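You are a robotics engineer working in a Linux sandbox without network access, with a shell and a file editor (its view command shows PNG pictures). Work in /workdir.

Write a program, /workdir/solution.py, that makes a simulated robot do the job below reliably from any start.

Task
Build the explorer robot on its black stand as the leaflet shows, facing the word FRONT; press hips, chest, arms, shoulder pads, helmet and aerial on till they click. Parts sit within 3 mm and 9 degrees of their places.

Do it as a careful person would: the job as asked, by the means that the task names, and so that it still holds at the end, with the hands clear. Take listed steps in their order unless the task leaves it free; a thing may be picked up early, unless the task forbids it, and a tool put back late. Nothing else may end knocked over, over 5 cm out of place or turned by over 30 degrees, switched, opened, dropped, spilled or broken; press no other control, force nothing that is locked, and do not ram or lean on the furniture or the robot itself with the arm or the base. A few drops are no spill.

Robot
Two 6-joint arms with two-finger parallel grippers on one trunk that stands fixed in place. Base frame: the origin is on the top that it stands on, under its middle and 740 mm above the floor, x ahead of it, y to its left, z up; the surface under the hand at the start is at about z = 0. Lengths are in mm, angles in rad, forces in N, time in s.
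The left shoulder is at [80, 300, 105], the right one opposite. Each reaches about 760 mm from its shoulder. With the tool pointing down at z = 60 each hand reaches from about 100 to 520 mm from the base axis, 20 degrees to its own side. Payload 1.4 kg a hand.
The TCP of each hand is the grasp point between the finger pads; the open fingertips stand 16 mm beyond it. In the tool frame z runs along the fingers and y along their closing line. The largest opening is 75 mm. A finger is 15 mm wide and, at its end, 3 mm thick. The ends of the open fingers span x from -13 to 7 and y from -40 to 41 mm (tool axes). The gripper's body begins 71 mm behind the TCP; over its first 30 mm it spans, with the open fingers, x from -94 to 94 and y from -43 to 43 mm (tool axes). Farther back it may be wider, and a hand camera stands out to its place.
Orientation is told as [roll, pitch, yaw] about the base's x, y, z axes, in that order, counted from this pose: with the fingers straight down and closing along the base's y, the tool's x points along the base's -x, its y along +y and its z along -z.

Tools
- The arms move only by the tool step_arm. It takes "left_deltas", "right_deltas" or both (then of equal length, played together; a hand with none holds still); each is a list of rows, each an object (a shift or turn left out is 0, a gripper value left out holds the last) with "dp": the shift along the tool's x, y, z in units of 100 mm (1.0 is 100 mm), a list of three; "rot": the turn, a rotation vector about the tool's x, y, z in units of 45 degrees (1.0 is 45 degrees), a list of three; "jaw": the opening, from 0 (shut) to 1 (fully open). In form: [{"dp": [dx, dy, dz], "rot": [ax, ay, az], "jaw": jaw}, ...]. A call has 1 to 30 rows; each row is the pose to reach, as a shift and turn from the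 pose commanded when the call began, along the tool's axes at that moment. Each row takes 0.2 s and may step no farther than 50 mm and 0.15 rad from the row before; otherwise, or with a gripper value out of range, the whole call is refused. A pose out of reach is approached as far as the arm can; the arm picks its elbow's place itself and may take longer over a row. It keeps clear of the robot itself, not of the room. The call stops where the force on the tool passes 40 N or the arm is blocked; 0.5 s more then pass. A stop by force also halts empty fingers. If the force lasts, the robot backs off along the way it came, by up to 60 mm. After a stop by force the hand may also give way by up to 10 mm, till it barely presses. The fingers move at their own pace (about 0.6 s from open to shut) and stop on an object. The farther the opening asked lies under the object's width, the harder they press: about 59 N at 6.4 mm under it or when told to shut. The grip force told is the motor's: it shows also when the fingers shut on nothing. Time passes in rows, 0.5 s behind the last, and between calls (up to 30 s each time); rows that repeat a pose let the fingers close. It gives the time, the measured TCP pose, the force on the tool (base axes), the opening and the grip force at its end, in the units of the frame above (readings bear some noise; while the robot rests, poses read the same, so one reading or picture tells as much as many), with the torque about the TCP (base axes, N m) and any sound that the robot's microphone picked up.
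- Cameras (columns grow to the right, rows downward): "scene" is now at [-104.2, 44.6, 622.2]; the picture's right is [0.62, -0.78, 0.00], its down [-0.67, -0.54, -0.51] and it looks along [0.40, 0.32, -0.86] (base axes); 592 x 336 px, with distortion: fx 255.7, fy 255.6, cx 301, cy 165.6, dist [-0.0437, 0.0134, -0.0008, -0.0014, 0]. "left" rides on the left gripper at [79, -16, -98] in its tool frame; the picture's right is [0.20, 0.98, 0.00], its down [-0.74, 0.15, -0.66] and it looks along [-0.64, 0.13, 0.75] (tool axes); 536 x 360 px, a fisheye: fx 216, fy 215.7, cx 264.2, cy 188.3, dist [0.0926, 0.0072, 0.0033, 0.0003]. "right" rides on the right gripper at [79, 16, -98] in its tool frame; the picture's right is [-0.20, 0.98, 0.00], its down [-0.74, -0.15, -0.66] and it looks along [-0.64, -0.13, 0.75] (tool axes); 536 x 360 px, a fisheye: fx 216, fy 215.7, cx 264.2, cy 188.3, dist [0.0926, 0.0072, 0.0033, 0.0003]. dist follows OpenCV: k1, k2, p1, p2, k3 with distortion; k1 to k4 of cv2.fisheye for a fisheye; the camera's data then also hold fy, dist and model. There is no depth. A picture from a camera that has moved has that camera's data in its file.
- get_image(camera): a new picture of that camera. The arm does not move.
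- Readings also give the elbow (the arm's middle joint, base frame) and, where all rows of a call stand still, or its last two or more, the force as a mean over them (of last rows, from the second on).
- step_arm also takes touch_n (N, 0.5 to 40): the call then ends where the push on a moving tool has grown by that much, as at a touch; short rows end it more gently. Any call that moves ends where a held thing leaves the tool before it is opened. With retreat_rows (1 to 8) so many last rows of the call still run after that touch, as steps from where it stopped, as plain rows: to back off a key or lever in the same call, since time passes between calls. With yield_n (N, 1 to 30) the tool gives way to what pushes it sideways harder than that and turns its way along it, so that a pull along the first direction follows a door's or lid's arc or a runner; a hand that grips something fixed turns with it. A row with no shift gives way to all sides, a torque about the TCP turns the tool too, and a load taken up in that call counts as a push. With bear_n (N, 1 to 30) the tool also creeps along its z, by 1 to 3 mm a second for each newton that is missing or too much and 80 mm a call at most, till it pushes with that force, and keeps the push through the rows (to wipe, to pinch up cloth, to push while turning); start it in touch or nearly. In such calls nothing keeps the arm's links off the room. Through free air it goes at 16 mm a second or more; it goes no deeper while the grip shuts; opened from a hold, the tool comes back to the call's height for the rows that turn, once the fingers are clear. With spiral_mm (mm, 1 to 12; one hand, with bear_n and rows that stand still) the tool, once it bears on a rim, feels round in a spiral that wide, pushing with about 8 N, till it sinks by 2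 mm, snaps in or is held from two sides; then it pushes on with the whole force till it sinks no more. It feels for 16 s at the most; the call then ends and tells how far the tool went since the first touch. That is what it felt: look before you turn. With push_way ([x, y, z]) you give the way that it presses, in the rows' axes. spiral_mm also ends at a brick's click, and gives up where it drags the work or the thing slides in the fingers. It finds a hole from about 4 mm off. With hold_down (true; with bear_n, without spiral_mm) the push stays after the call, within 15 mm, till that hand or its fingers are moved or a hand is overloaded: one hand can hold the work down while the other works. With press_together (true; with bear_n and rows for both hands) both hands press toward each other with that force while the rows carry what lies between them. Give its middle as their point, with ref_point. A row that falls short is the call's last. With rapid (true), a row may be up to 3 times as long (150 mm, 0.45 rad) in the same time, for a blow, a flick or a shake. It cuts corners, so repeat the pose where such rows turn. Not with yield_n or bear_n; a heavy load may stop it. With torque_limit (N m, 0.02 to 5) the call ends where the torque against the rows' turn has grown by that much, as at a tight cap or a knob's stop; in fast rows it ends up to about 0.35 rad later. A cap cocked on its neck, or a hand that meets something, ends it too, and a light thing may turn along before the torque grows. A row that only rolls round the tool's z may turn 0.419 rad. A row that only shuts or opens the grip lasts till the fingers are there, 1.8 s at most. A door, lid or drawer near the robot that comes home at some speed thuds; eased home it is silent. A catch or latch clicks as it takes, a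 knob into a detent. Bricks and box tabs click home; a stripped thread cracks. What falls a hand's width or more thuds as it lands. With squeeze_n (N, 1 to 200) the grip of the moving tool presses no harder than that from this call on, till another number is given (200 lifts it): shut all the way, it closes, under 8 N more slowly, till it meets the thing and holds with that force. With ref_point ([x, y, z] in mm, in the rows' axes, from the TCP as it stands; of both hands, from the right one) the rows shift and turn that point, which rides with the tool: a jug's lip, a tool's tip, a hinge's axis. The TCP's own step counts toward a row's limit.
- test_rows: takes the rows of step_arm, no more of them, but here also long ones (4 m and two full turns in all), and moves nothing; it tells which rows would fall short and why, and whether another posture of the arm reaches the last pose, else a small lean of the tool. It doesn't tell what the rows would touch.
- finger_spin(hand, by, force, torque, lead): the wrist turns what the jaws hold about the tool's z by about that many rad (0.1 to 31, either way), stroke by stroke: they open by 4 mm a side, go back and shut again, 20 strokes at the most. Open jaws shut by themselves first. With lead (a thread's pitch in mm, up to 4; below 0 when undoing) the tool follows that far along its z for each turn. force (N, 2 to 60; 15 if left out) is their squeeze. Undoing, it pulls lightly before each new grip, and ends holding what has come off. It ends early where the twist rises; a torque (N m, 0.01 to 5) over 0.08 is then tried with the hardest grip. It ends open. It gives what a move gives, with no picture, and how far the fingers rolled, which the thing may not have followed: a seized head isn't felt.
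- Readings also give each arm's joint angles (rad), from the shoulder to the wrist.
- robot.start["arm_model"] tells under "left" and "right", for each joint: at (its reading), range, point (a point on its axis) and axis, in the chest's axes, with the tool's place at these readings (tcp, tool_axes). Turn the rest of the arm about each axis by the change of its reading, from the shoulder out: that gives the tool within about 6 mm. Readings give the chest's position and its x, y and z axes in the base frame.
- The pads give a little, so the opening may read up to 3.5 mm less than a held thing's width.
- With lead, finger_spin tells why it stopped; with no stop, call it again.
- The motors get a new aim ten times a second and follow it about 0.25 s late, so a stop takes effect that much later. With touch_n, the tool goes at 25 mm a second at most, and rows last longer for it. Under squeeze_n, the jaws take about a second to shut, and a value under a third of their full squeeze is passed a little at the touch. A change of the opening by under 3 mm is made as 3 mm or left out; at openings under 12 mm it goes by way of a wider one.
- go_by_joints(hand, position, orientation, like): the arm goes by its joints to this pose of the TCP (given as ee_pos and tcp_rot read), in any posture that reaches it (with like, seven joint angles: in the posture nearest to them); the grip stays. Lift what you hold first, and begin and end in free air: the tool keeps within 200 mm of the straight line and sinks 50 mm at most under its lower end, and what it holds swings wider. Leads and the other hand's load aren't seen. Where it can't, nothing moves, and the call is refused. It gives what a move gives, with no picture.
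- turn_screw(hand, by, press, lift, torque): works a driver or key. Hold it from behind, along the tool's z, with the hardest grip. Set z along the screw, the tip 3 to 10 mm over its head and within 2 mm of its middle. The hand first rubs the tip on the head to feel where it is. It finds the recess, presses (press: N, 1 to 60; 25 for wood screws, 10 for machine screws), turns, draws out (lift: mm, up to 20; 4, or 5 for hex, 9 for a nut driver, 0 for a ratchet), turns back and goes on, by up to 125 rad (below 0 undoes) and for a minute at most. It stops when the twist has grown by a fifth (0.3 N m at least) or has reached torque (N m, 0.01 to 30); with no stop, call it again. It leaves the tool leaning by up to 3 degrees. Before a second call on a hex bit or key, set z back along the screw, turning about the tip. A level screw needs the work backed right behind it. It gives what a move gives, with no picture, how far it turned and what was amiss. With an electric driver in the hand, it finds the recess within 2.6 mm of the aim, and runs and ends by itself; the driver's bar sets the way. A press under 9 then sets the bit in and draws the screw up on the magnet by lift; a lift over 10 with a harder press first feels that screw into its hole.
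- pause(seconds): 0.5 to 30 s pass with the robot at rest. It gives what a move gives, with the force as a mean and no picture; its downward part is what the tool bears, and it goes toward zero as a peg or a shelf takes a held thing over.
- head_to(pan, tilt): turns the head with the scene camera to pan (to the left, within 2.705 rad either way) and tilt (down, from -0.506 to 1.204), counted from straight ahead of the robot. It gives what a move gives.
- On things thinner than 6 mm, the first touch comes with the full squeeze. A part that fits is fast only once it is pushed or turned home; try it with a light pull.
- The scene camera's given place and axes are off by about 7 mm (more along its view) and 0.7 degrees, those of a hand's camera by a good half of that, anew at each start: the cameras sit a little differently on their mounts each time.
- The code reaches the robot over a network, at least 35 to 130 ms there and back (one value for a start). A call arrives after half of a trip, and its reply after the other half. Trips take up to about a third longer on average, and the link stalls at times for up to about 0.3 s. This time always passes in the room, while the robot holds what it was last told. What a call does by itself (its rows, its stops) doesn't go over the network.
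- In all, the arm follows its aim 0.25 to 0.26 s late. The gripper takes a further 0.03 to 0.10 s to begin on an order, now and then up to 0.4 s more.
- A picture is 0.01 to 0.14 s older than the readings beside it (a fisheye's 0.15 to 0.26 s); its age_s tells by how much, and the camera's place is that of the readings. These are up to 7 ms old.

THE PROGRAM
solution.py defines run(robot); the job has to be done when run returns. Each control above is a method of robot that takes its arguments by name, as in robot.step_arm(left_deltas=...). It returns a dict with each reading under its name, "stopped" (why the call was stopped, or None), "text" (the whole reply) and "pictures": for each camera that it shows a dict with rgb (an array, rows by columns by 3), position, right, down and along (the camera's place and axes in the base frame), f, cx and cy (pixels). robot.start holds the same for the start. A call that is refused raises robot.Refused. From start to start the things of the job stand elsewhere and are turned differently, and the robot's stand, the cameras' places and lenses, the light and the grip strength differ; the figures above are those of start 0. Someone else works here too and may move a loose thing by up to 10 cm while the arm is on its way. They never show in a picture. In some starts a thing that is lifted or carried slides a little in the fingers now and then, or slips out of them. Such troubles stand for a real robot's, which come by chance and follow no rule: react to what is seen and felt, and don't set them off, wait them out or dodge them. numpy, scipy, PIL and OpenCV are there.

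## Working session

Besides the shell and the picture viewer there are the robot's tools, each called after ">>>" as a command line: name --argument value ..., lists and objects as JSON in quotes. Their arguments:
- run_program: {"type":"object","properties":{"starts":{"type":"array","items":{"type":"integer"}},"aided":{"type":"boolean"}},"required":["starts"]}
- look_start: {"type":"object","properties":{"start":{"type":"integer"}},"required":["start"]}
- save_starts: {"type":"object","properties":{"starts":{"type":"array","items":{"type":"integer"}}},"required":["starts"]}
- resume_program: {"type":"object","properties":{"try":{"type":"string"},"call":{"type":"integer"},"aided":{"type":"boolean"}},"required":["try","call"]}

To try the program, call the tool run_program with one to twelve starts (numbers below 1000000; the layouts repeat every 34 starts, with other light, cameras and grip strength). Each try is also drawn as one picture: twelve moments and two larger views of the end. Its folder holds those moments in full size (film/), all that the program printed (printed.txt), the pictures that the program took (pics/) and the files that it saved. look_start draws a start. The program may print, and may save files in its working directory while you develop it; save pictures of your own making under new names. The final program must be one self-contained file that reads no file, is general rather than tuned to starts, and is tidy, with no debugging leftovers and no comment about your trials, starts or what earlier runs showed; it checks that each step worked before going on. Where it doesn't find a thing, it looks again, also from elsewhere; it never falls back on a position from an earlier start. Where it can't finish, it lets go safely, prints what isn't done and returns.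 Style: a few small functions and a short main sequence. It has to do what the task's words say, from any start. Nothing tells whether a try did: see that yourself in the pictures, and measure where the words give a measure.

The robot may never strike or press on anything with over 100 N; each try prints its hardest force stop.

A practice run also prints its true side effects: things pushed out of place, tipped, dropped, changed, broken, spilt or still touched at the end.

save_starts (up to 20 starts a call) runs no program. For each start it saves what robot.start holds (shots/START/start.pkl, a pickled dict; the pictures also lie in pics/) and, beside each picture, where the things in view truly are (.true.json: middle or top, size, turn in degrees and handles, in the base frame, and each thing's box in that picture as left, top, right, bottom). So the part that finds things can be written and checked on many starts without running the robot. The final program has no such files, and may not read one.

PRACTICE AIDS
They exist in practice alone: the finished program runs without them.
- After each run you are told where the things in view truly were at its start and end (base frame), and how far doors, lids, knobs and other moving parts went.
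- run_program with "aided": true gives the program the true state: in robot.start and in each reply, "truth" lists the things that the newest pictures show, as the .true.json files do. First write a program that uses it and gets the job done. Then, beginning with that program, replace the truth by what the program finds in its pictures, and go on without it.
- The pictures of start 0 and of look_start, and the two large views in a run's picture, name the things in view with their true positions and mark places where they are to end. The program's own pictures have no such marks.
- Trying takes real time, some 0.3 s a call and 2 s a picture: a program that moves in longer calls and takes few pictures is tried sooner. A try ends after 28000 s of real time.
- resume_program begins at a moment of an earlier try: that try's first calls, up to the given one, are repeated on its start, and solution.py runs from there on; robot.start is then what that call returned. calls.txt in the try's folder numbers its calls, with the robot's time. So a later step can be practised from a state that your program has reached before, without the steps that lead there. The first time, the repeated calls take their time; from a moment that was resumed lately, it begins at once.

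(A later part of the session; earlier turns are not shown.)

```bash
cd /workdir && cat job.py
```

```text
from planner import *

class Handler(Planner):
    """Picking parts up, putting them down, and bringing them within easy reach."""

    def measure(self, thing, span=6):
        """Fits a thing that stands about where it is thought to, or has tipped over there, in a new picture; tells if it is there."""
        pic, was = self.look(), thing.pose
        others = self.near(thing, [pic])
        views = [View(pic, others)]
        quality = settle_any_way(thing, views, others, span)
        if quality < .16 and self.on_table(thing):
            twin, better = match([thing.kind], thing.middle, views, others, 12, True)
            note("  other rest", quality, better, twin and twin.pose[2, :3])
            if better > max(1.6 * quality, .12):
                thing.pose, quality = twin.pose, better
        note("  seen", thing.kind.name, quality, difference(thing.pose, was) * [1, 1, 1, 57, 57, 57])
        if thing.kind in (FLAG, LANTERN) and thing.upright:
            self.fit_rod(thing, pic, others)
        if thing.kind.round:
            thing.pose = thing.pose @ pose(rz(rotvec(inv(thing.pose) @ was)[2]))
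        thing.pose = thing.pose if quality > .025 else was
        return quality > .025

    def fit_rod(self, thing, pic, others):
        """A rod that stands has its foot in a hole of the rack or in a fist; the picture then tells how it leans."""
        holes = [self.seat().at()[:3, 3]]
        for rack in self.all(RACK):
            holes += list(apply(refine(rack.shape, rack.pose, [pic], np.diag([.3, .3, 1e4, 1e7, 1e7, 1e3]))[0], RACK_HOLES))
        for hole in holes:
            if np.linalg.norm(hole - thing.pose[:3, 3]) < 9:
                T = search(thing.shape, pose(thing.pose[:3, :3], hole), [pic], np.eye(6)[3:5], (.08, .08), others, hole)
                T, share, _ = refine(thing.shape, T, [pic], np.diag([5, 5, 20, 300, 300, 3]), others)
                note("  rod", share, difference(T, thing.pose) * [1, 1, 1, 57, 57, 57], T[:3, 3] - hole, T[:3, 2])
                thing.pose = T

    def approach(self, thing, planner):
        """Brings the open hand before a thing and measures it from there, till the plan holds for where it truly is."""
        for _ in range(3):
            plan, was = planner(), thing.pose
            if not plan:
                raise Trouble(f"there is no way to grip the {thing.kind.name}")
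            note("  plan", plan.cost, "w", plan.width, "lean", np.degrees(np.arctan2(-plan.before[2, 0], -plan.before[2, 2])))
            self.doing = [was @ plan.first]
            self.travel(plan.before, plan.opening)
            if not self.measure(thing) or self.stale:
                raise Trouble(f"the {thing.kind.name} or a part near it is not where it was")
            if np.abs(difference(thing.pose, was) / [5, 5, 5, .15, .15, .15]).max() < 1:
                return plan
        raise Trouble(f"the {thing.kind.name} cannot be measured")

    def grip(self, thing, planner):
        arm, plan = self.arm, self.approach(thing, planner)
        self.doing = [thing.pose @ plan.first, plan.goal @ plan.last]
        arm.reach(self.doing[0])
        if thing.kind is FLAG:
            arm.jaw(plan.width - 7, 5)
        arm.jaw(plan.width - 7)
        if not arm.holds() or abs(arm.width + 1 - plan.width) > 3.5:
            raise Trouble(f"the grip on the {thing.kind.name} is wrong")
        pic = self.look()
        was, y = thing.pose, unit(pic.tool[:3, 1] * [1, 1, 0])
        info, ahead = thing.freedom.copy(), np.cross(y, Z)
        info[:3, :3] += 8 * np.outer(ahead, ahead)
        thing.pose = pose(p=y * ((pic.tool - was @ plan.first)[:3, 3] @ y)) @ was
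        others = self.near(thing, [pic])
        if thing.kind is FLAG:
            face(thing, [View(pic, others)], 48)
        thing.pose, share, _ = refine(thing.shape, thing.pose, [pic], info, others)
        self.held, self.in_hand = thing, inv(pic.tool) @ thing.pose @ plan.first @ inv(plan.last)
        note("  gripped", arm.width - plan.width, "share", share, "in hand", difference(self.in_hand, inv(plan.last)) * [1, 1, 1, 57, 57, 57])
        return plan

    def lift(self):
        self.arm.rise(45 if self.held.pose[2, 3] > 2 and self.held.upright else 25)

    def fit_held(self, pic, free=True):
        """Measures anew where the held part lies in the hand; while it hangs free, it may have slid down or swung between the fingers.

        How far off it is cannot be seen well, so that stays as it was gripped."""
        shape, T = self.held.shape, pic.tool @ self.in_hand
        self.held.pose, others, hinge = T, self.near(self.held, [pic]), pic.tool[:3, 1]
        grip, ray = inv(self.in_hand)[:3, 3], unit(pic.tool[:3, 3] - pic.pose[:3, 3])
        firm = np.diag([1, 1, 1, 1e5, 1e5, 1e5])
        firm[:3, :3] += 200 * np.outer(ray, ray)
        loose = firm.copy()
        loose[3:, 3:] -= (1e5 - 50) * np.outer(hinge, hinge)
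        U, share, count = refine(shape, T, [pic], firm, others, grip)
        if free:
            V = search(shape, T, [pic], np.array([np.r_[np.cross(ray, hinge), 0 * Z], np.r_[0 * Z, hinge]]), (10, .25), others, pic.tool[:3, 3], 12)
            V, better, edges = refine(shape, V, [pic], loose, others, grip)
            if better > 1.45 * share and edges > 50:
                note("  SLID", share, better, count, edges, difference(V, T) * [1, 1, 1, 57, 57, 57])
                U, share = V, better
        self.held.pose, self.in_hand = U, inv(pic.tool) @ U
        pic.blockers = pic.blockers + [(shape, U)]
        if share < .08 and count > 50 and free:
            raise Trouble(f"the {self.held.kind.name} has shifted in the hand")
        note("  H", share, count)

    def let_go(self, T, opening):
        arm, thing = self.arm, self.held
        thing.pose, self.held = T, None
        arm.send([arm.aim] * 2, opening)
        self.draw_back(thing)

    def draw_back(self, *touched):
        arm = self.arm
        for need in (1.4, 0, -2):
            out = way_out(arm, arm.tool(), arm.width, self.obstacles(*touched * (need < 1)), need)
            if out is not None:
                return arm.slide(out)
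        arm.follow(np.linspace(arm.q, way_clear(arm, self.obstacles()), 6)[1:])

    def put_down(self, goal, opening, rest):
        self.arm.slide(lifted(goal, -1.5) @ inv(self.in_hand), 4)
        self.let_go(rest, opening)

    def move(self, thing, goal, rest):
        plan = self.grip(thing, lambda: self.plan_move(thing, goal))
        self.lift()
        self.travel(lifted(goal, 18) @ inv(self.in_hand))
        self.fit_held(self.look())
        self.put_down(goal, plan.ending, rest)
        if not self.measure(thing):
            raise Trouble(f"the {thing.kind.name} does not stand where it was put")

    def set_aside(self):
        """Puts the held part down wherever that is easiest."""
        thing, G = self.held, inv(self.in_hand)
        places = self.places(thing) or self.places(Thing(thing.kind, pose(rx(1))))
        places = np.reshape([T @ S for T in places for S in thing.kind.spins], (-1, 4, 4))
        costs = comfort(self.arm, places @ G)
        places = [places[k] for k in np.argsort(costs)[:60] if costs[k] < np.inf]
        for spot, lean in itertools.product(self.spots(thing), (30, 45, 15, 60)):
            T = pose(tool(self.bearing(np.array(spot))[0], lean), spot) @ self.in_hand
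            places.append(lifted(T, -apply(T, thing.shape.points)[:, 2].min()))
        for place in places:
            access = self.access(thing, place, G, self.arm.width)
            if access and self.way(lifted(place, 18) @ G):
                self.travel(lifted(place, 18) @ G)
                return self.put_down(place, access[1], place)
        raise Trouble(f"there is no place for the {thing.kind.name}")

    def inspect(self, thing):
        """Finds a thing anew from near by; gives it as it now is."""
        kind, was = thing.kind, set(self.things) - {thing}
        self.take_stock(self.look_at(thing.middle), True, [thing])
        found = [t for t in self.all(kind) if t not in was]
        if not found:
            raise Trouble(f"the {kind.name} is not where it was")
        return found[0]

    def drag(self, thing):
        """Draws a thing nearer by a pinch, and finds it again."""
        arm, thing = self.arm, self.inspect(thing)
        plan = self.pinch(thing, 25)
        if not plan:
            raise Trouble(f"the {thing.kind.name} is out of reach")
        first, last = self.doing = thing.pose @ plan.first, thing.pose @ plan.last
        self.travel(plan.before, plan.opening)
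        self.look()
        if self.stale:
            raise Trouble(f"the {thing.kind.name} or a part near it is not where it was")
        arm.creep(first)
        note("  crept", apply(arm.tool(), FINGERTIP) - apply(first, FINGERTIP))
        arm.jaw(0, 5)
        note("  pinch", thing.kind.name, plan.cost, "tilt", first[2, 1], "tip z", apply(first, FINGERTIP)[2], plan.width, arm.width, "by", np.linalg.norm((last - first)[:3, 3]),
             "miss", apply(arm.tool(), FINGERTIP) - apply(first, FINGERTIP))
        if arm.width > 1.5:
            with suppress(Trouble):
                arm.jaw(0, 15)
                arm.follow([arm.q - [0, .015, 0, 0, 0, 0]])
                arm.slide(lifted(last, 10))
                arm.slide(last)
            note("  carried", arm.width, arm.reply["left_gripper_force"], apply(arm.tool(), FINGERTIP) - apply(last, FINGERTIP))
            thing.pose = arm.tool() @ inv(plan.first)
        else:
            arm.shunned.append(first)
        arm.jaw(plan.opening)
        self.draw_back(thing)
        self.inspect(thing)

    def hidden(self, T, place):
        """The share of a place and its surroundings that the fingers or things hide from the camera of the tool at T."""
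        eye = (T @ LENS)[:3, 3]
        rays = place + np.vstack([0 * Z, 18 * np.eye(3), -18 * np.eye(3)]) - eye
        nearest = np.min([shape.cast(U, eye, unit(rays))[0] for shape, U in [(gripper(OPEN), T), *self.obstacles()[:-1]]], 0)
        return np.mean(nearest < np.linalg.norm(place - eye) - 35)

    def look_at(self, place):
        """Two pictures of a place, from the left and from the right."""
        arm, (azimuth, radius), pics = self.arm, self.bearing(place), []
        for side in (-1, 1):
            poses = [arm.cal.trunk() @ about_base(azimuth + side * shift, max(min(radius, 660) - back, 130), place[2] + up, lean)
                     for shift, back, up, lean in self.dice.uniform((4, 0, 20, 0), (14, 130, 170, 45), (400, 4))]
            poses = [T for T in poses if margin(arm.joints(T)) > .1 and unit(apply(inv(T @ LENS), place))[2] > .85]
            free = (T for T in sorted(poses, key=lambda T: self.hidden(T, place) + np.linalg.norm((T @ LENS)[:3, 3] - place) / 1000)
                    if clearance(arm, arm.joints(T), OPEN, self.obstacles(), far=26) > 25)
            for T in itertools.islice(free, 4):
                if self.way(T, OPEN):
                    self.travel(T, OPEN)
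                    pics.append(self.look())
                    break
        return pics

    def fetch(self, thing, limit=120, depth=0):
        """One move that helps to get a thing to a handy place: its own, or that of a part in the way. Tells if there was one."""
        plan = self.way_to(thing)
        blocker = None if plan or depth > 2 else self.blocker(thing)
        if blocker and self.fetch(blocker, depth=depth + 1):
            return True
        plan = plan or self.way_to(thing, 25)
        if plan and plan.goal is not None:
            plan = self.plan_regrasp(thing, limit) or not thing.upright and limit > 100 and self.pinch(thing, 25)
        if plan and plan.goal is None:
            self.drag(thing)
        elif plan:
            self.move(thing, plan.goal, plan.rest)
        return bool(plan)

    def look_ahead(self):
        """Once the legs are on, fetches the far parts before the growing figure stands in the arm's way."""
        step = len(self.built)
        for kind, *_ in STEPS[step + 1:] if step > 5 else ():
            for _ in range(8):
                far = [t for t in self.loose() if t.kind is kind and self.radius(t) > 470 and (
                    self.turn_of(t) > 9 and (step > 8 or self.way_to(t, 10)) or not self.imagined(step + 1, t, True).way_to(t, 10))]
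                if not (far and self.fetch(far[0])):
                    break

# Where a part is set down to find its peg or hole, try by try: ahead of and beside the measured place.
LANDINGS = [(0, 0), (0, 0), (2.5, 0), (0, -1.3), (0, 1.3), (-3, 0), (5, 0), (3, -1.4), (3, 1.4), (0, -2.7), (0, 2.7), (-3, -1.4), (-3, 1.4), (-6, 0)]

class Job(Handler):
    """Mounting the parts, step by step."""
    mended = given_up = 0  # pops that have been seen to, and clicks that would not come

    def level(self, seat):
        """Where the held part's mouth is, from its place on the figure."""
        return apply(inv(seat.at()) @ self.arm.tool() @ self.in_hand, seat.kind.mouth) - seat.kind.mouth

    def sight(self, seat, free=True):
        """Measures the held part and the part that takes it in one picture; where little of that shows, the whole figure."""
        pic, parts, place = self.look(), [seat.support], seat.support.pose
        self.fit_held(pic, free)
        tie = np.diag([10, 10, 30, 1e7, 1e7, 1e3])
        T, share, count = refine(seat.support.shape, place, [pic], tie, self.near(seat.support, [pic]))
        if share < .12 or count < 80:
            note("  WHOLE", share, count, difference(T, place)[[0, 1, 5]] * [1, 1, 57])
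            parts = self.all(STAND) + self.built
            figure = Shape(*[(paint, apply(inv(place) @ t.pose, np.array(points))) for t in parts for paint, points in t.shape.solids])
            T, share, count = refine(figure, search(figure, place, [pic], LEVEL[:2], (5, 5)), [pic], tie)
        if share < .08:
            raise Trouble("the figure is not where it was")
        for part in parts:
            part.pose = moved(part.pose, difference(T, place) @ LEVEL.T @ LEVEL, place[:3, 3])
        note("  S", share, count, difference(T, place)[[0, 1, 5]] * [1, 1, 57], "at", self.level(seat) - [0, 0, seat.entry],
             "rot", rotvec(inv(seat.at()) @ self.arm.tool() @ self.in_hand) * 57)

    def engage(self, seat, ahead, aside):
        """Sets the held part down just short of its place and slides it outward till it drops in. Tells if it did."""
        arm, kind, entry, out = self.arm, seat.kind, seat.entry, self.arm.outward()
        side, sunk = np.cross(Z, out), lambda: entry - self.level(seat)[2]
        start = lambda: pose(p=(ahead - 3) * out + aside * side) @ seat.at(entry) @ kind.lean
        arm.slide(lifted(start(), 6) @ inv(self.in_hand), 5)
        self.sight(seat)
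        point = apply(self.in_hand, kind.mouth)
        landing = apply(start(), kind.mouth) - apply(arm.tool(), point)
        arm.steer(point, landing + np.vstack([np.linspace(3 * Z, -5 * Z, 5), np.linspace(0 * out, 7.5 * out, 13) - 6.5 * Z]))
        first = self.level(seat) - [0, 0, entry]
        arm.steer(point, np.outer(np.sin(np.arange(1, 9) * np.pi / 3), 2 * side) - np.linspace(3 * Z, min(9, entry + 1 - sunk()) * Z, 8))
        note("  engaged", first, self.level(seat) - [0, 0, entry], np.array(arm.reply["left_wrist_force"]))
        if sunk() > 4:
            self.sight(seat, False)
        return sunk() > 4

    def thread(self, seat):
        """Carries the held part to its peg or hole and gets it started there."""
        self.lift()
        self.travel(seat.at(seat.entry + 20) @ seat.kind.lean @ inv(self.in_hand))
        self.sight(seat)
        for ahead, aside in LANDINGS:
            if self.engage(seat, ahead, aside):
                return
            self.arm.rise(seat.entry + 8 - self.level(seat)[2], 4)
        raise Trouble(f"the {seat.kind.name} does not find its place")

    def unclicked(self, steps):
        """How many joints of so many steps are not heard to be home."""
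        return max(0, sum(step[-1] for step in STEPS[:steps]) - self.arm.snaps + self.arm.pops)

    def press(self, point, steps):
        """Presses down on a point of the tool, harder and harder, till the joints of so many steps have clicked or one pops.

        A push on a shoulder aims between the legs, also while it eases, so as not to lever the hips off."""
        arm, stand, pops = self.arm, self.all(STAND)[0].pose, self.arm.pops
        aside = apply(inv(stand) @ arm.tool(), point)[0]
        base, way = arm.aim.copy(), .1 * arm.outward() - .4 * np.sign(aside) * (abs(aside) > 20) * stand[:3, 0] - Z
        for force in (12, 19, 24, 28, 32, 37, 42, 45):
            arm.push(base, point, force * way)
            if not self.unclicked(steps) or arm.pops > pops:
                break
        note("  press", force, np.array(arm.reply["left_wrist_force"]), arm.snaps, arm.pops)
        arm.push(base, point, .3 * force * way)
        arm.send([base] * 2)

    def poke(self, thing):
        """Presses an arm home with a fingertip on either side of its peg; a gripped one would lever the hips off."""
        arm, corner = self.arm, np.array([FINGER[0][2], 0, FINGER[0][0]])
        top = thing.pose @ pose(p=thing.shape.high * Z)
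        poses = np.array([top @ pose(tool(heading, lean)) @ pose(p=-corner) for heading in (0, 180) for lean in range(12, 49, 4)])
        costs = comfort(arm, poses) + comfort(arm, lifted(poses, 25))
        costs += [np.inf if clearance(arm, arm.joints(lifted(T, 15)), 16, self.obstacles()) < 1 else 0 for T in poses]
        if costs.min() == np.inf:
            raise Trouble(f"there is no way to press the {thing.kind.name}")
        T = poses[costs.argmin()]
        self.travel(lifted(T, 27), 16)
        self.look()
        arm.slide(lifted(T, 5), 5)
        short = lambda: top[:3, 3] - apply(arm.tool(), corner)
        arm.steer(corner, np.linspace(0, short() + 4 * Z, 4)[1:])
        note("  poke", costs.min(), T[2, 2], apply(inv(top) @ arm.tool(), corner))
        arm.jaw(10)
        arm.steer(corner, np.linspace(0, short() - Z, 4)[1:])
        note("  poke", apply(inv(top) @ arm.tool(), corner))
        if np.linalg.norm(short()) > 5:
            raise Trouble(f"the fingertips miss the {thing.kind.name}")
        self.press(corner, len(self.built))
        arm.slide(lifted(T, 27))

    def reseat(self, thing):
        """Lifts a part of the figure a little, so that a joint that has popped can catch again, and presses it down."""
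        arm, place = self.arm, thing.pose
        try:
            plan = self.grip(thing, lambda: self.choose(thing, thing.pose, lambda G, width: np.hypot(*G[:2, 3]) < 13 and (0, 0), 50))
        finally:
            thing.pose = place
        T = arm.tool()
        for height in (6, 1):
            arm.slide(lifted(T, height), 2)
        self.press(apply(self.in_hand, thing.kind.mouth), len(self.built))
        self.let_go(place, plan.width + 8)

    def secure(self):
        """Sees to the clicks that are still due: after a pop it reseats the trunk, else it presses the last part again."""
        pressed = [thing for thing, step in zip(self.built, STEPS) if step[-1]]
        for _ in range(5):
            if self.unclicked(len(self.built)) <= self.given_up:
                break
            pops = self.arm.pops
            if pops > self.mended:
                self.reseat([thing for thing in pressed if thing.kind in (HIPS, CHEST, HELMET)][-1])
                self.mended = pops
            elif pressed[-1].kind in (LEFT_ARM, RIGHT_ARM):
                self.poke(pressed[-1])
            else:
                self.reseat(pressed[-1])
        self.given_up, self.mended = self.unclicked(len(self.built)), self.arm.pops

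    def mount(self, thing, seat):
        arm, started = self.arm, seat.height_of(thing) is not None
        plan = self.grip(thing, lambda: self.plan_mount(thing, seat))
        if thing.kind is FLAG:
            ways = ((way, self.release(thing, way, inv(self.in_hand), plan.width)) for way in seat.turned(6))
            seat, plan = next(((way, plan._replace(ending=release[1])) for way, release in ways if release), (seat, plan))
            note("  turn", np.degrees(seat.yaw), plan.ending)
        if not started:
            self.thread(seat)
        top = min(self.level(seat)[2], seat.entry - 7)
        for height in np.linspace(top, plan.ending, int(abs(top - plan.ending) / 40) + 2)[1:]:
            arm.slide(pose(p=-.8 * arm.outward()) @ seat.at(height) @ inv(self.in_hand), 6)
            note("  down", self.level(seat), np.array(arm.reply["left_wrist_force"]), "rot", rotvec(inv(seat.at()) @ self.arm.tool() @ self.in_hand) * 57)
        if seat.click and thing.kind not in (LEFT_ARM, RIGHT_ARM):
            self.press(apply(self.in_hand, thing.kind.mouth), len(self.built) + 1)
        self.let_go(seat.at(), plan.width + 8)
        self.check(thing, seat)

    def check(self, thing, seat):
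        """Looks whether a part sits in its place; if so, the step is done."""
        pic = self.look()
        others = self.near(thing, [pic])
        T = search(thing.shape, seat.at(), [pic], np.eye(6)[[2]], [12], others, steps=12)
        T, share, _ = refine(thing.shape, T, [pic], np.diag([3, 3, .1, 1e4, 1e4, 30]), others)
        off = difference(T, seat.at())
        note("  mounted", share, off * [1, 1, 1, 57, 57, 57])
        low = off[2] < 2.5 + 2 * (seat.click + self.unclicked(len(self.built)))
        thing.pose = seat.at(0 if low else off[2]) @ pose(rz(off[5] * (not thing.kind.round)))
        if share < .08 or not low:
            raise Trouble(f"the {thing.kind.name} is not home")
        if thing.kind is not FLAG or self.faces_right(thing, pic):
            self.built.append(thing)

    def faces_right(self, flag, pic):
        """Measures from three sides which way the flag's cloth points."""
        pics = [pic] + self.look_at(apply(flag.pose, CLOTH.middle * Z))
        others = self.near(flag, pics)
        face(flag, [View(pic, others) for pic in pics], 180)
        flag.pose = refine(flag.shape, flag.pose, pics, np.diag([3, 3, 3, 1e4, 1e4, 30]), others)[0]
        note("  faces", len(pics), np.degrees(difference(flag.pose, self.all(STAND)[0].pose)[5]))
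        return abs(difference(flag.pose, self.all(STAND)[0].pose)[5]) < np.radians(5.5)

    def build(self):
        """Mounts the next part, fetching it first if it cannot be mounted from where it is."""
        self.look_ahead()
        for limit in (12, 16, 16, 20, 30, 30, 30, 30):
            seat = self.seat()
            parts = [t for t in self.loose() if t.kind is seat.kind]
            started = [t for t in parts if seat.height_of(t) is not None]
            options = [(self.plan_mount(t, seat, 30), t) for t in started or parts]
            if not options:
                raise Trouble(f"no {seat.kind.name} is to be seen")
            plan, thing = min(options, key=lambda o: o[0].cost if o[0] else 99 - o[1].upright)
            if plan and (started or plan.cost < limit or not self.fetch(thing, 2 * plan.cost)):
                self.mount(thing, seat)
            if thing in self.built:
                return
            if not plan and (started or not self.fetch(thing)):
                break
        raise Trouble(f"the {seat.kind.name} cannot be brought to its place")

    def free_hand(self):
        """Puts down what the hand holds, and takes the hand away from things."""
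        arm, thing = self.arm, self.held
        if thing in self.built:
            return self.let_go(thing.pose, arm.width + 9)
        if thing and arm.holds():
            thing.pose = arm.tool() @ self.in_hand
            if self.seat().height_of(thing) is None:
                if clearance(arm, arm.q, arm.width, self.obstacles(), (thing.shape, self.in_hand), 16) < 15:
                    arm.rise(20)
                return self.set_aside()
            return self.let_go(thing.pose, arm.width + 9)
        if thing:
            self.things.remove(thing)
            self.held = None
        if clearance(arm, arm.q, arm.width, self.obstacles(), far=16) < 15:
            arm.jaw(max(arm.opening, arm.width + 12))
            self.draw_back(*self.loose())

    def recover(self):
        """Frees the hand and looks at everything anew, the place of the next part too."""
        self.free_hand()
        if not self.all(STAND):
            self.survey([])
        if not self.all(STAND):
            raise Trouble("the stand is not to be seen")
        seat = self.seat()
        self.survey(self.look_at(apply(seat.at(seat.entry / 2), seat.kind.shape.middle)))
        for thing in self.all(seat.kind):
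            if thing not in self.built and thing.kind is not FLAG and (seat.height_of(thing) or 9) < 2.5:
                thing.pose = seat.at()
                return self.built.append(thing)

    def complete(self, step):
        """Does one step of the leaflet, trying again after any trouble. Tells whether it is done."""
        self.arm.shunned = []
        for attempt in range(10):
            try:
                self.doing = []
                if attempt or self.stale or self.missing():
                    self.recover()
                if len(self.built) == step:
                    self.build()
                self.secure()
                return True
            except Exception as trouble:
                print(f"step {step + 1}: {trouble}")
                note(*[] if isinstance(trouble, Trouble) else [__import__("traceback").format_exc()])
                self.arm.shunned += self.doing
        return len(self.built) > step

    def leave(self):
        """Lets go, takes the hand well clear, and tells what is not done."""
        for place in SURVEY[[7, 0, 6]]:
            with suppress(Trouble):
                self.free_hand()
                self.travel(self.arm.cal.trunk() @ about_base(*place), OPEN)
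                break
        undone = [step[0].name for step in STEPS[len(self.built):]]
        if undone:
            print("not mounted:", ", ".join(undone))
        elif self.unclicked(len(STEPS)):
            print("not done: a joint has not been heard to click home")
        else:
            print("the explorer robot is built")

def run(robot):
    job = Job(robot)
    job.first_survey()
    for step in range(len(STEPS)):
        if not job.complete(step):
            break
    job.leave()
```

```bash
cd /workdir && cat planner.py && cat t10.py && (timeout 500 python3 t10.py 0 1 2 3 > /tmp/t10a.txt 2>&1 & timeout 500 python3 t10.py 4 5 6 7 > /tmp/t10b.txt 2>&1; wait) ; cat /tmp/t10a.txt /tmp/t10b.txt
```

```text
from bench import *

Plan = namedtuple("Plan", "cost first last width opening before ending goal rest")

def cheapest_chain(costs, tilts):
    """Costs are by pose (the start, the end, then any places on the table) and grasp. Gives the cost of the best way
    from start to end, and its pairs of pose and grasp. If there are places, it leads over one to three of them.

    Places come in groups of tilts: a thing that is let go at any of them drops back into the first."""
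    to_go, layers, ways = costs[1], [], []
    for _ in range(3 if len(costs) > 2 else 1):
        if len(costs) > 2:
            leaving = np.repeat(costs[2::tilts] + to_go, tilts, 0)
            arriving = costs[2:] + leaving.min(1)[:, None] + 10 + 4 * (np.arange(len(leaving)) % tilts > 0)[:, None]
            layers.insert(0, (arriving.argmin(0), leaving.argmin(1)))
            to_go = arriving.min(0)
        k = (costs[0] + to_go).argmin()
        total, way = costs[0, k] + to_go[k], [(0, k)]
        for place_of, grasp_from in layers:
            n = place_of[k]
            way += [(n + 2, k), (n - n % tilts + 2, grasp_from[n])]
            k = grasp_from[n]
        ways.append((total, way + [(1, k)]))
    return min(ways)

def pinch_quality(poses, filling, halves):
    """For tool poses: how unsure a pinch is, and the middle and width of the filling that it catches within half its opening.

    It is sure where the fingers touch the part well inside their edges, and right opposite each other."""
    (tip, back, front, *_), R = FINGER[0], np.float32(poses[:, :3, :3].transpose(2, 0, 1))
    x, y, z = R @ np.float32(filling.T) - (R * np.float32(poses[:, :3, 3])).sum(-1, keepdims=True)
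    depth = np.minimum(np.minimum(tip - z, z + 25), np.minimum(front - x, (x - back + .95 * (tip - z)) / 1.38))
    caught = (depth > 0) & (np.abs(y) < halves[:, None])
    low, high = np.where(caught, y, OPEN).min(1), np.where(caught, y, -OPEN).max(1)
    sides = [caught & (np.abs(y - end[:, None]) < 1.8) for end in (low, high)]
    shallow = sum(np.maximum(0, 8 - (depth * side).max(1)) for side in sides)
    skew = np.hypot(*[np.subtract(*[(v * side).sum(1) / (side.sum(1) + .01) for side in sides]) for v in (x, z)]) / (np.abs(high - low) + 5)
    return np.where((caught.sum(1) > 10) & (np.maximum(high, -low) < halves - 2), 1.3 * shallow + 8 * skew, 30), (low + high) / 2, high - low

def pinch_poses(thing, heading, far):
    """Tool poses of one heading that aim past the middle and both ends of a thing, each with half its opening.

    For a far thing they lean as far as keeps the camera off the table."""
    shape, found, size = thing.shape, [], thing.shape.high - thing.shape.low
    ends = apply(thing.pose, shape.middle + np.outer([0, -.35, .35], size * (X if thing.upright else size == size.max())))
    for twist, most in [(twist, 78) for twist in range(-60, 51, 10)] if far else [(0, lean) for lean in (-15, 5, 25, 45)]:
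        turns = np.array([tool(heading, lean) @ rz(np.radians(twist)) for lean in range(most, most - 39, -2)])
        aims = ends * [1, 1, 0] + rz(np.radians(heading)) @ X * most * .18
        lowest = (turns[:, 2] @ (WRIST.points - FINGERTIP).T).min(1)
        for height, spare in itertools.product(range(5, min(int(2 * thing.middle[2]) + 6, 44), 3), (4, 10)):
            R = turns[np.argmax(lowest + height > spare)]
            found += [(pose(R, aim + height * Z - R @ FINGERTIP), half) for aim, half in zip(aims, (OPEN / 2, 16, 16))]
    return map(np.array, zip(*found))

def within_reach(arm, poses):
    """The tool poses, drawn back as far as the arm's reach asks."""
    back = np.zeros_like(poses)
    back[:, :2, 3] = -unit(poses[:, :2, 2])
    for step in (24, 12, 6, 3, 1.5, .75, .4):
        beyond = margin(ik(inv(arm.cal.trunk()) @ (poses + (step - .4) * back)) - arm.cal.x[:6]) < .065
        poses = poses + beyond[:, None, None] * step * back
    return poses

class Planner(Bench):
    """Chooses grasps, and places on the table where a part can be gripped anew."""
    known_pinches = {}

    def access(self, thing, at, G, width):
        """How the open hand gets at a thing that stands at a pose: cost, opening and the pose that it comes from."""
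        others, T = self.obstacles(thing), at @ G
        q = self.arm.joints(T)
        for extra, need, cost in ((26, 5, 0), (16, 3, 1), (10, 1.5, 4)):
            opening = min(width + extra, OPEN)
            if margin(q) > .04 and clearance(self.arm, q, opening, others, floor=need + 1.5, far=need + .1) > need:
                before = way_out(self.arm, T, opening, others + [(thing.shape, at)], 1.4)
                if before is not None:
                    return cost, opening, before

    def release(self, thing, seat, G, width):
        """How far above its seat a part held thus has to be let go: cost and height."""
        others = self.obstacles(thing)
        free = lambda h: min(clearance(self.arm, self.arm.joints(seat.at(h) @ G), w, others, far=6) for w in (width, width + 8))
        poses = [seat.at() @ G, seat.at(seat.entry + 20) @ G, seat.at(seat.entry + 20) @ seat.kind.lean @ G]
        if comfort(self.arm, np.array(poses)).max() == np.inf or free(seat.entry) < 2:
            return None
        for height in range(0, 1 if seat.click else min(53, int(seat.entry) - 6), 4):
            gap = free(height)
            if gap > (4 if height > 8 else 1.5) and way_out(self.arm, seat.at(height) @ G, width + 8, others, 1.4) is not None:
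                return height / 15 + (6 - gap), height

    def choose(self, thing, end, finish, limit, places=(), tilts=1):
        """The first move of the best way that brings a thing to the pose end, where finish(G, width) has to agree to the grasp."""
        holds, spins, poses = grasps(thing.kind), thing.kind.spins, [thing.pose, end, *places]
        plain = np.array([g.G for g in holds])
        costs = np.array([[comfort(self.arm, T @ S @ plain) for S in spins] for T in poses], np.float32)
        costs += [g.drawback / 2 for g in holds]
        costs[1] *= 2 if places else 1
        least, found = costs.min(1), {}
        while len(found) < 4000:
            total, way = cheapest_chain(least, tilts)
            way = [(n, costs[n, :, k].argmin(), k) for n, k in way]
            unchecked = [link for link in way[-1:] + way if link not in found]
            if total > limit:
                return None
            if not unchecked:
                (_, i, k), (n, j, _) = way[:2]
                return Plan(total, spins[i] @ plain[k], spins[j] @ plain[k], holds[k].width, *found[way[0]][1:], found[way[1]][1],
                            poses[n], poses[way[2][0] if places else n])
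            n, i, k = link = unchecked[0]
            G, width = spins[i] @ plain[k], holds[k].width
            found[link] = holds[k].fits and (finish(G, width) if n == 1 else self.access(thing, poses[n], G, width))
            costs[link if holds[k].fits else (..., k)] += found[link][0] - (1 if places else .2) if found[link] else np.inf
            least[:, k] = costs[:, :, k].min(1)

    def plan_mount(self, thing, seat, limit=50):
        """A flag that cannot well be mounted the right way round is mounted as nearly so as can be."""
        plans = (self.choose(thing, way.at(way.entry), partial(self.release, thing, way), bound)
                 for bound in ((14, limit) if seat.kind is FLAG else (limit,)) for way in seat.turned(15) if self.nears(thing, way))
        return next(filter(None, plans), None)

    def nears(self, thing, seat):
        """Whether a flag that is in its fist would face better in this seat than it does now."""
        return not seat.yaw or seat.height_of(thing) is None or abs(seat.yaw) + .1 < abs(difference(thing.pose, self.seat().at())[5])

    def plan_move(self, thing, goal):
        return self.choose(thing, goal, lambda G, width: self.access(thing, goal, G, width), 50)

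    def plan_regrasp(self, thing, limit=120):
        """The move to a place on the table from which the thing will be easier to mount."""
        later, places = self.imagined(self.turn_of(thing), thing), self.places(thing)
        tasks = [(thing, seat.at(seat.entry), partial(later.release, thing, seat), limit) for seat in later.seat().turned(45) if places]
        plan = next(filter(None, (self.choose(*task, places) for task in tasks)), None)
        if plan or thing.upright or not places:
            return plan
        across = [unit(np.cross(Z, T[:3, 3] - BASE)) for T in places]
        return self.choose(*tasks[0], [U for T, axis in zip(places, across) for U in (T, thing.kind.tilted(T, axis), thing.kind.tilted(T, -axis))], 3)

    def spots(self, thing):
        """A few free places in front of the arm, the roomiest and handiest first."""
        trunk, found, spots = self.arm.cal.trunk(), [], []
        for radius, azimuth in itertools.product(range(170, 460, 35), range(-45, 44, 8)):
            p = apply(trunk, about_base(azimuth, radius, 0, 0)[:3, 3]) * [1, 1, 0]
            column = p + [[0, 0, z] for z in (5, 30, 60, 120, 160)]
            room = min(shape.gap(T, column).min() for shape, T in self.obstacles(thing)) - thing.shape.radius
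            if room > 8:
                found.append((min(room, 90) / 15 - abs(radius - 270) / 60 - abs(azimuth) / 20, tuple(p)))
        for _, spot in sorted(found, reverse=True):
            if all(np.linalg.norm(np.subtract(spot, other)) > 60 for other in spots):
                spots.append(spot)
        return spots[:4]

    def places(self, thing):
        """Poses in which the thing could be set down; one that stands is kept standing."""
        kind, spots = thing.kind, self.spots(thing)
        rests = [T for T, lean in kind.rests if (lean > .15 if T[2, 2] > .99 else lean > .11 and not thing.upright)][:2 if kind is FLAG else 8]
        return [pose(rz(yaw), spot) @ pose(p=-apply(T, kind.shape.middle) * [1, 1, 0]) @ T for spot in spots for T in rests
                for yaw in np.radians(np.arange(0, 360 / (kind.turns if T[2, 2] > .99 else 1), 20))]

    def imagined(self, steps, thing, alone=False):
        """The bench as it will be when so many steps are done; if alone, without loose parts but this thing."""
        twin = copy.copy(self)
        twin.things, twin.built = list(self.things), list(self.built)
        while len(twin.built) < steps:
            part = Thing(twin.seat().kind, twin.seat().at())
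            used = [t for t in twin.loose() if t.kind is part.kind and t is not thing][:1]
            twin.things = [t for t in twin.things if t not in used] + [part]
            twin.built.append(part)
        twin.things = [t for t in twin.things if not alone or t is thing or t not in twin.loose()]
        return twin

    def turn_of(self, thing):
        return next(k for k in range(len(self.built), len(STEPS)) if STEPS[k][0] is thing.kind)

    def bearing(self, point):
        """Azimuth (degrees) and distance of a point from the arm's base."""
        x, y, _ = apply(inv(self.arm.cal.trunk()), point) - BASE
        return np.degrees(np.arctan2(y, x)), np.hypot(x, y)

    def radius(self, thing):
        return self.bearing(thing.middle)[1]

    def way_to(self, thing, limit=14):
        """A grasp that lifts the thing, or else a pinch that draws it nearer or out of a tight spot."""
        grasp = self.choose(thing, thing.pose, lambda G, width: (0, 0), limit)
        return grasp or (self.radius(thing) > 450 or limit > 14) and self.pinch(thing, limit)

    def pinches(self, thing):
        """Cost, tool pose and width of pinches that catch some of a thing between the fingertips, also if they come high, low or short."""
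        filling, found, far = apply(thing.pose, thing.kind.inside[:1000]), [], self.radius(thing) > 560
        for slant in range(-32, 33, 8) if far else range(-96, 97, 12):
            heading = self.bearing(thing.middle)[0] + slant
            poses, halves = pinch_poses(thing, heading, far)
            poses = within_reach(self.arm, poses)
            quality, middle, _ = pinch_quality(poses, filling, halves)
            poses[:, :3, 3] += middle[:, None] * poses[:, :3, 1]
            poses, halves = within_reach(self.arm, poses[quality < 16]), halves[quality < 16]
            quality, middle, widths = pinch_quality(poses, filling, halves)
            worst = np.max([pinch_quality(poses, filling + error, halves)[0] for error in (3 * Z, -3 * Z, rz(np.radians(heading)) @ X * 3)], 0)
            tilts, camera = np.abs(poses[:, 2, 1]), (poses[:, 2, :3] @ WRIST.points.T).min(1) + poses[:, 2, 3]
            finger = poses[:, 2] @ [*FINGERTIP, 1] - (widths / 2 + 12) * tilts
            stretch = np.maximum(0, .65 - ik(inv(self.arm.cal.trunk()) @ poses)[:, 2] + self.arm.cal.x[2])
            costs = (quality + worst) / 2 + widths / 10 * tilts + abs(slant) / 20 + np.maximum(0, 10 - camera) / 5 + np.maximum(0, 9 - finger) / 2 + 10 * stretch
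            found += itertools.compress(zip(costs, poses, widths), (np.abs(middle) < 2.5) & (finger > 4) & (widths < OPEN - 20))
        return found

    def pinch(self, thing, limit):
        """The best free pinch; the plan's last pose is where the tool draws the thing to."""
        arm, key = self.arm, thing.pose.tobytes()
        if key not in self.known_pinches:
            self.known_pinches[key] = self.pinches(thing)
        free = lambda q, opening, others, need: margin(q) > .05 and clearance(arm, q, opening, others, far=need + .1, floor=need - 2) > need
        options = [(cost + arm.dislike(T[None])[0] / 2, T, width) for cost, T, width in self.known_pinches[key] if cost < limit]
        for cost, T, width in sorted(options, key=lambda option: option[0]):
            if free(arm.joints(T), width + 20, self.obstacles(), 2):
                way = between(T, pose(p=(140 if self.radius(thing) > 450 else 85) * unit((T[:3, 0] - T[:3, 2] * 2 * T[2, 0] ** 2) * [1, 1, 0])) @ T, 14.1)
                way = list(itertools.takewhile(lambda U: free(arm.joints(lifted(U, 5)), width + 20, self.obstacles(thing), 4), way))
                before = way_out(arm, T, width + 20, self.obstacles(), 2)
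                if before is not None and len(way) > 4:
                    return Plan(cost, inv(thing.pose) @ T, inv(thing.pose) @ way[-2], width, width + 20, before, None, None, None)

    def blocker(self, thing):
        """The nearest loose part that keeps the hand from a thing."""
        plan = self.imagined(len(self.built), thing, True).way_to(thing, 25)
        poses = [thing.pose @ plan.first, thing.pose @ plan.last, plan.before] if plan else []
        blockers = [t for t in self.loose() if t is not thing
                    and any(clearance(self.arm, self.arm.joints(T), plan.opening, [(t.shape, t.pose)], floor=20) < 6 for T in poses)]
        return min(blockers, key=self.radius, default=None)
from off import *
import glob
lean=lambda T:round(np.degrees(np.arctan2(-T[2,0],-T[2,2])))
class Dry(Job):
    def move(s,thing,goal,rest):
        p=s.plan_move(thing,goal); print('  ',len(s.built),'move',thing.kind.name,goal[:2,3].round(),'up',goal[2,:3].round(1),'cost %.1f'%p.cost,'w',p.width,'lean',lean(thing.pose@p.first),lean(goal@p.last)); thing.pose=rest
    def drag(s,thing):
        p=s.pinch(thing,25)
        print('  ',len(s.built),'drag',thing.kind.name,'r %.0f'%s.radius(thing),'cost %.1f tilt %.2f w %.0f'%(p.cost,(thing.pose@p.first)[2,1],p.width),'tip z %.0f'%apply(thing.pose@p.first,[1,0,14.7])[2]); thing.pose=thing.pose@p.last@inv(p.first)
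    def mount(s,thing,seat):
        b=s.plan_mount(thing,seat); T=seat.at()@b.last
        if b.cost>8 or V: print('  ',len(s.built),seat.kind.name,'cost %.1f'%b.cost,'w',b.width,'lean',lean(T),'at',b.last[:3,3].round(),'rel',b.ending,'yaw',round(np.degrees(np.arctan2(T[1,1],T[0,1]))-90))
        if thing.kind is FLAG:
            seat=next(w for w in seat.turned(3) if s.release(thing,w,b.last,b.width)); thing.pose=seat.at()
            print('     flag turn %.0f'%np.degrees(seat.yaw),'rel %.0f'%np.degrees(np.arctan2(b.last[0,1],b.last[1,1])),'cost %.1f'%b.cost,b.last[:3,3].round())
            if abs(seat.yaw)>.09: return
        thing.pose=seat.at(); s.built.append(thing)
def dry(n):
    f=f'/workdir/dry{n}.pkl'
    if not os.path.exists(f):
        arm,pics=load_survey(n); job=Job.__new__(Job); job.arm=arm; job.things=[]; job.built=[]; job.held=None; job.dice=np.random.default_rng(0)
        job.take_stock(arm.calibrate(pics),False); Pk(open(f,'wb')).dump(job)
    job=Un(open(f,'rb')).load(); job.__class__=Dry; job.arm.reply={'right_tcp_rot':[0,0,0],'right_ee_pos':[299,-241,126]}; job.arm.shunned=[]; return job
V='-v' in sys.argv
if __name__=='__main__':
  for n in [int(a) for a in sys.argv[1:] if a!='-v']:
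    job=dry(n); print('start',n); t0=time.time()
    for step in range(20):
        try: job.build()
        except Trouble as e: print('  FAIL',step,repr(e)); break
    print('  t %.0f'%(time.time()-t0),flush=True)
start 0
   6 move chest [280. 501.] up [0. 0. 1.] cost 0.8 w 38 lean 32 32
   6 drag helmet r 724 cost 13.5 tilt -0.43 w 32 tip z 20
   6 move helmet [372. 399.] up [0. 0. 1.] cost 1.8 w 32 lean 36 36
   6 drag aerial r 700 cost 19.3 tilt -0.60 w 5 tip z 25
   6 move aerial [349. 314.] up [0. 0. 1.] cost 2.5 w 16 lean 36 36
   10 move left arm [413. 587.] up [0. 0. 1.] cost 3.5 w 35 lean 12 12
   11 shoulder pad cost 9.7 w 28 lean 36 at [ 2. -0. 18.] rel 0 yaw 42
   12 move shoulder pad [284. 490.] up [0. 0. 1.] cost 2.5 w 20 lean 20 20
   17 aerial cost 15.3 w 47.8 lean 40 at [-0. -5. 31.] rel 0 yaw -48
     flag turn 0 rel -150 cost 3.6 [ 1. -1. 79.]
  t 44
start 1
   6 move right arm [312. 514.] up [0. 0. 1.] cost 0.2 w 18 lean 40 40
   6 drag helmet r 722 cost 13.2 tilt 0.55 w 24 tip z 28
   6 drag helmet r 628 cost 3.8 tilt -0.00 w 32 tip z 11
   6 move helmet [267. 411.] up [0. 0. 1.] cost 1.4 w 32 lean 20 20
   6 drag aerial r 688 cost 5.4 tilt -0.58 w 4 tip z 18
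   6 drag aerial r 562 cost 3.2 tilt -0.56 w 4 tip z 15
   10 move left arm [378. 574.] up [0. 0. 1.] cost 0.6 w 18 lean 28 28
   11 move shoulder pad [392. 474.] up [0. 0. 1.] cost 4.9 w 20 lean 28 28
   12 move shoulder pad [392. 474.] up [0. 0. 1.] cost 8.7 w 20 lean -8 -8
   17 drag aerial r 441 cost 15.3 tilt 0.00 w 8 tip z 17
   17 aerial cost 20.3 w 47.8 lean 56 at [-0. -7. 29.] rel 0 yaw -44
     flag turn 0 rel -150 cost 3.6 [ 1. -1. 79.]
  t 62
start 2
   6 drag helmet r 589 cost 7.7 tilt 0.00 w 35 tip z 11
   6 move helmet [333. 386.] up [0. 0. 1.] cost 0.2 w 32 lean 28 28
   9 drag aerial r 702 cost 3.4 tilt 0.38 w 5 tip z 14
   9 move aerial [387. 513.] up [0. 0. 1.] cost 0.9 w 16 lean 32 32
   10 move left arm [483. 412.] up [0. 0. 1.] cost 2.6 w 18 lean 16 16
   12 shoulder pad cost 8.3 w 28 lean 40 at [ 2. -0. 18.] rel 0 yaw 43
   17 aerial cost 9.2 w 16 lean 48 at [ 6. -0. 20.] rel 0 yaw 43
     flag turn 0 rel -150 cost 3.9 [ 1. -1. 79.]
  t 30
start 3
   6 move aerial [255. 482.] up [0. 0. 1.] cost 8.2 w 16 lean 44 44
   7 drag helmet r 660 cost 4.5 tilt -0.00 w 36 tip z 8
   7 move helmet [304. 161.] up [0. 0. 1.] cost 0.2 w 32 lean 32 32
   10 move left arm [478. 502.] up [0. 0. 1.] cost 1.9 w 35 lean 20 20
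   12 shoulder pad cost 10.1 w 28 lean 40 at [ 5. -0. 18.] rel 0 yaw 47
   17 aerial cost 9.7 w 16 lean 48 at [ 6. -0. 20.] rel 0 yaw 47
     flag turn 0 rel -150 cost 3.7 [ 1. -1. 79.]
  t 23
start 4
   6 drag chest r 625 cost 12.5 tilt -0.14 w 54 tip z 16
   6 drag helmet r 661 cost 7.8 tilt 0.26 w 30 tip z 16
   6 move helmet [302. 525.] up [0. 0. 1.] cost 1.5 w 32 lean 32 32
   6 drag aerial r 697 cost 4.3 tilt 0.27 w 5 tip z 14
   6 move aerial [379. 402.] up [0. 0. 1.] cost 1.0 w 16 lean 32 32
   9 move right arm [281. 377.] up [0. 0. 1.] cost 1.7 w 18 lean 44 44
   10 move left arm [290. 403.] up [0. 0. 1.] cost 1.1 w 35 lean 28 28
   12 move shoulder pad [260. 298.] up [0. 0. 1.] cost 8.2 w 20 lean 40 40
   17 aerial cost 8.7 w 16 lean 44 at [ 6. -0. 20.] rel 0 yaw 47
     flag turn 0 rel -150 cost 3.7 [ 1. -1. 79.]
  t 47
start 5
   1 boot cost 10.2 w 28 lean 16 at [ 0. -2. 18.] rel 52 yaw -47
   9 drag helmet r 690 cost 6.9 tilt -0.00 w 35 tip z 11
   9 move helmet [354. 455.] up [0. 0. 1.] cost -0.2 w 32 lean 32 32
   9 move right arm [320. 291.] up [0. 0. 1.] cost 5.9 w 18 lean 56 56
   9 drag aerial r 707 cost 3.4 tilt 0.00 w 4 tip z 11
   9 move aerial [249. 491.] up [0. 0. 1.] cost 1.5 w 16 lean 32 32
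   10 move left arm [337. 312.] up [0. 0. 1.] cost 0.7 w 35 lean 28 28
   10 left arm cost 9.0 w 18 lean 52 at [25.  0. 67.] rel 0 yaw 43
   12 move shoulder pad [279. 314.] up [0. 0. 1.] cost 10.9 w 28 lean -8 -8
   12 shoulder pad cost 9.8 w 28 lean 48 at [ 6. -0. 17.] rel 0 yaw 43
   17 aerial cost 11.2 w 16 lean 52 at [ 6. -0. 19.] rel 0 yaw 43
     flag turn 0 rel -150 cost 4.3 [ 2. -1. 78.]
  t 31
start 6
   6 move helmet [323. 538.] up [0. 0. 1.] cost 4.6 w 32 lean 40 40
   9 drag aerial r 698 cost 5.3 tilt -0.00 w 4 tip z 17
   9 move aerial [461. 435.] up [0. 0. 1.] cost 8.6 w 16 lean 48 48
   10 move left arm [350. 381.] up [0. 0. 1.] cost 1.3 w 18 lean 20 20
   17 aerial cost 8.3 w 16 lean 44 at [ 6. -0. 20.] rel 0 yaw 44
     flag turn 0 rel -150 cost 3.8 [ 1. -1. 79.]
  t 26
start 7
   6 drag aerial r 625 cost 4.2 tilt -0.13 w 6 tip z 14
   6 move aerial [330. 390.] up [0. 0. 1.] cost 2.9 w 16 lean 28 28
   7 drag helmet r 640 cost 3.8 tilt -0.00 w 37 tip z 8
   7 move helmet [357. 497.] up [0. 0. 1.] cost 0.1 w 32 lean 32 32
   10 move left arm [514. 424.] up [0. 0. 1.] cost 1.1 w 18 lean 20 20
   12 move shoulder pad [497. 441.] up [0. 0. 1.] cost 2.0 w 20 lean 28 28
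   13 backpack cost 8.2 w 59 lean 28 at [ 0.  5. 19.] rel 4 yaw -46
   17 aerial cost 9.8 w 16 lean 48 at [ 6. -0. 20.] rel 0 yaw 44
     flag turn 0 rel -150 cost 3.7 [ 1. -1. 79.]
  t 32
```

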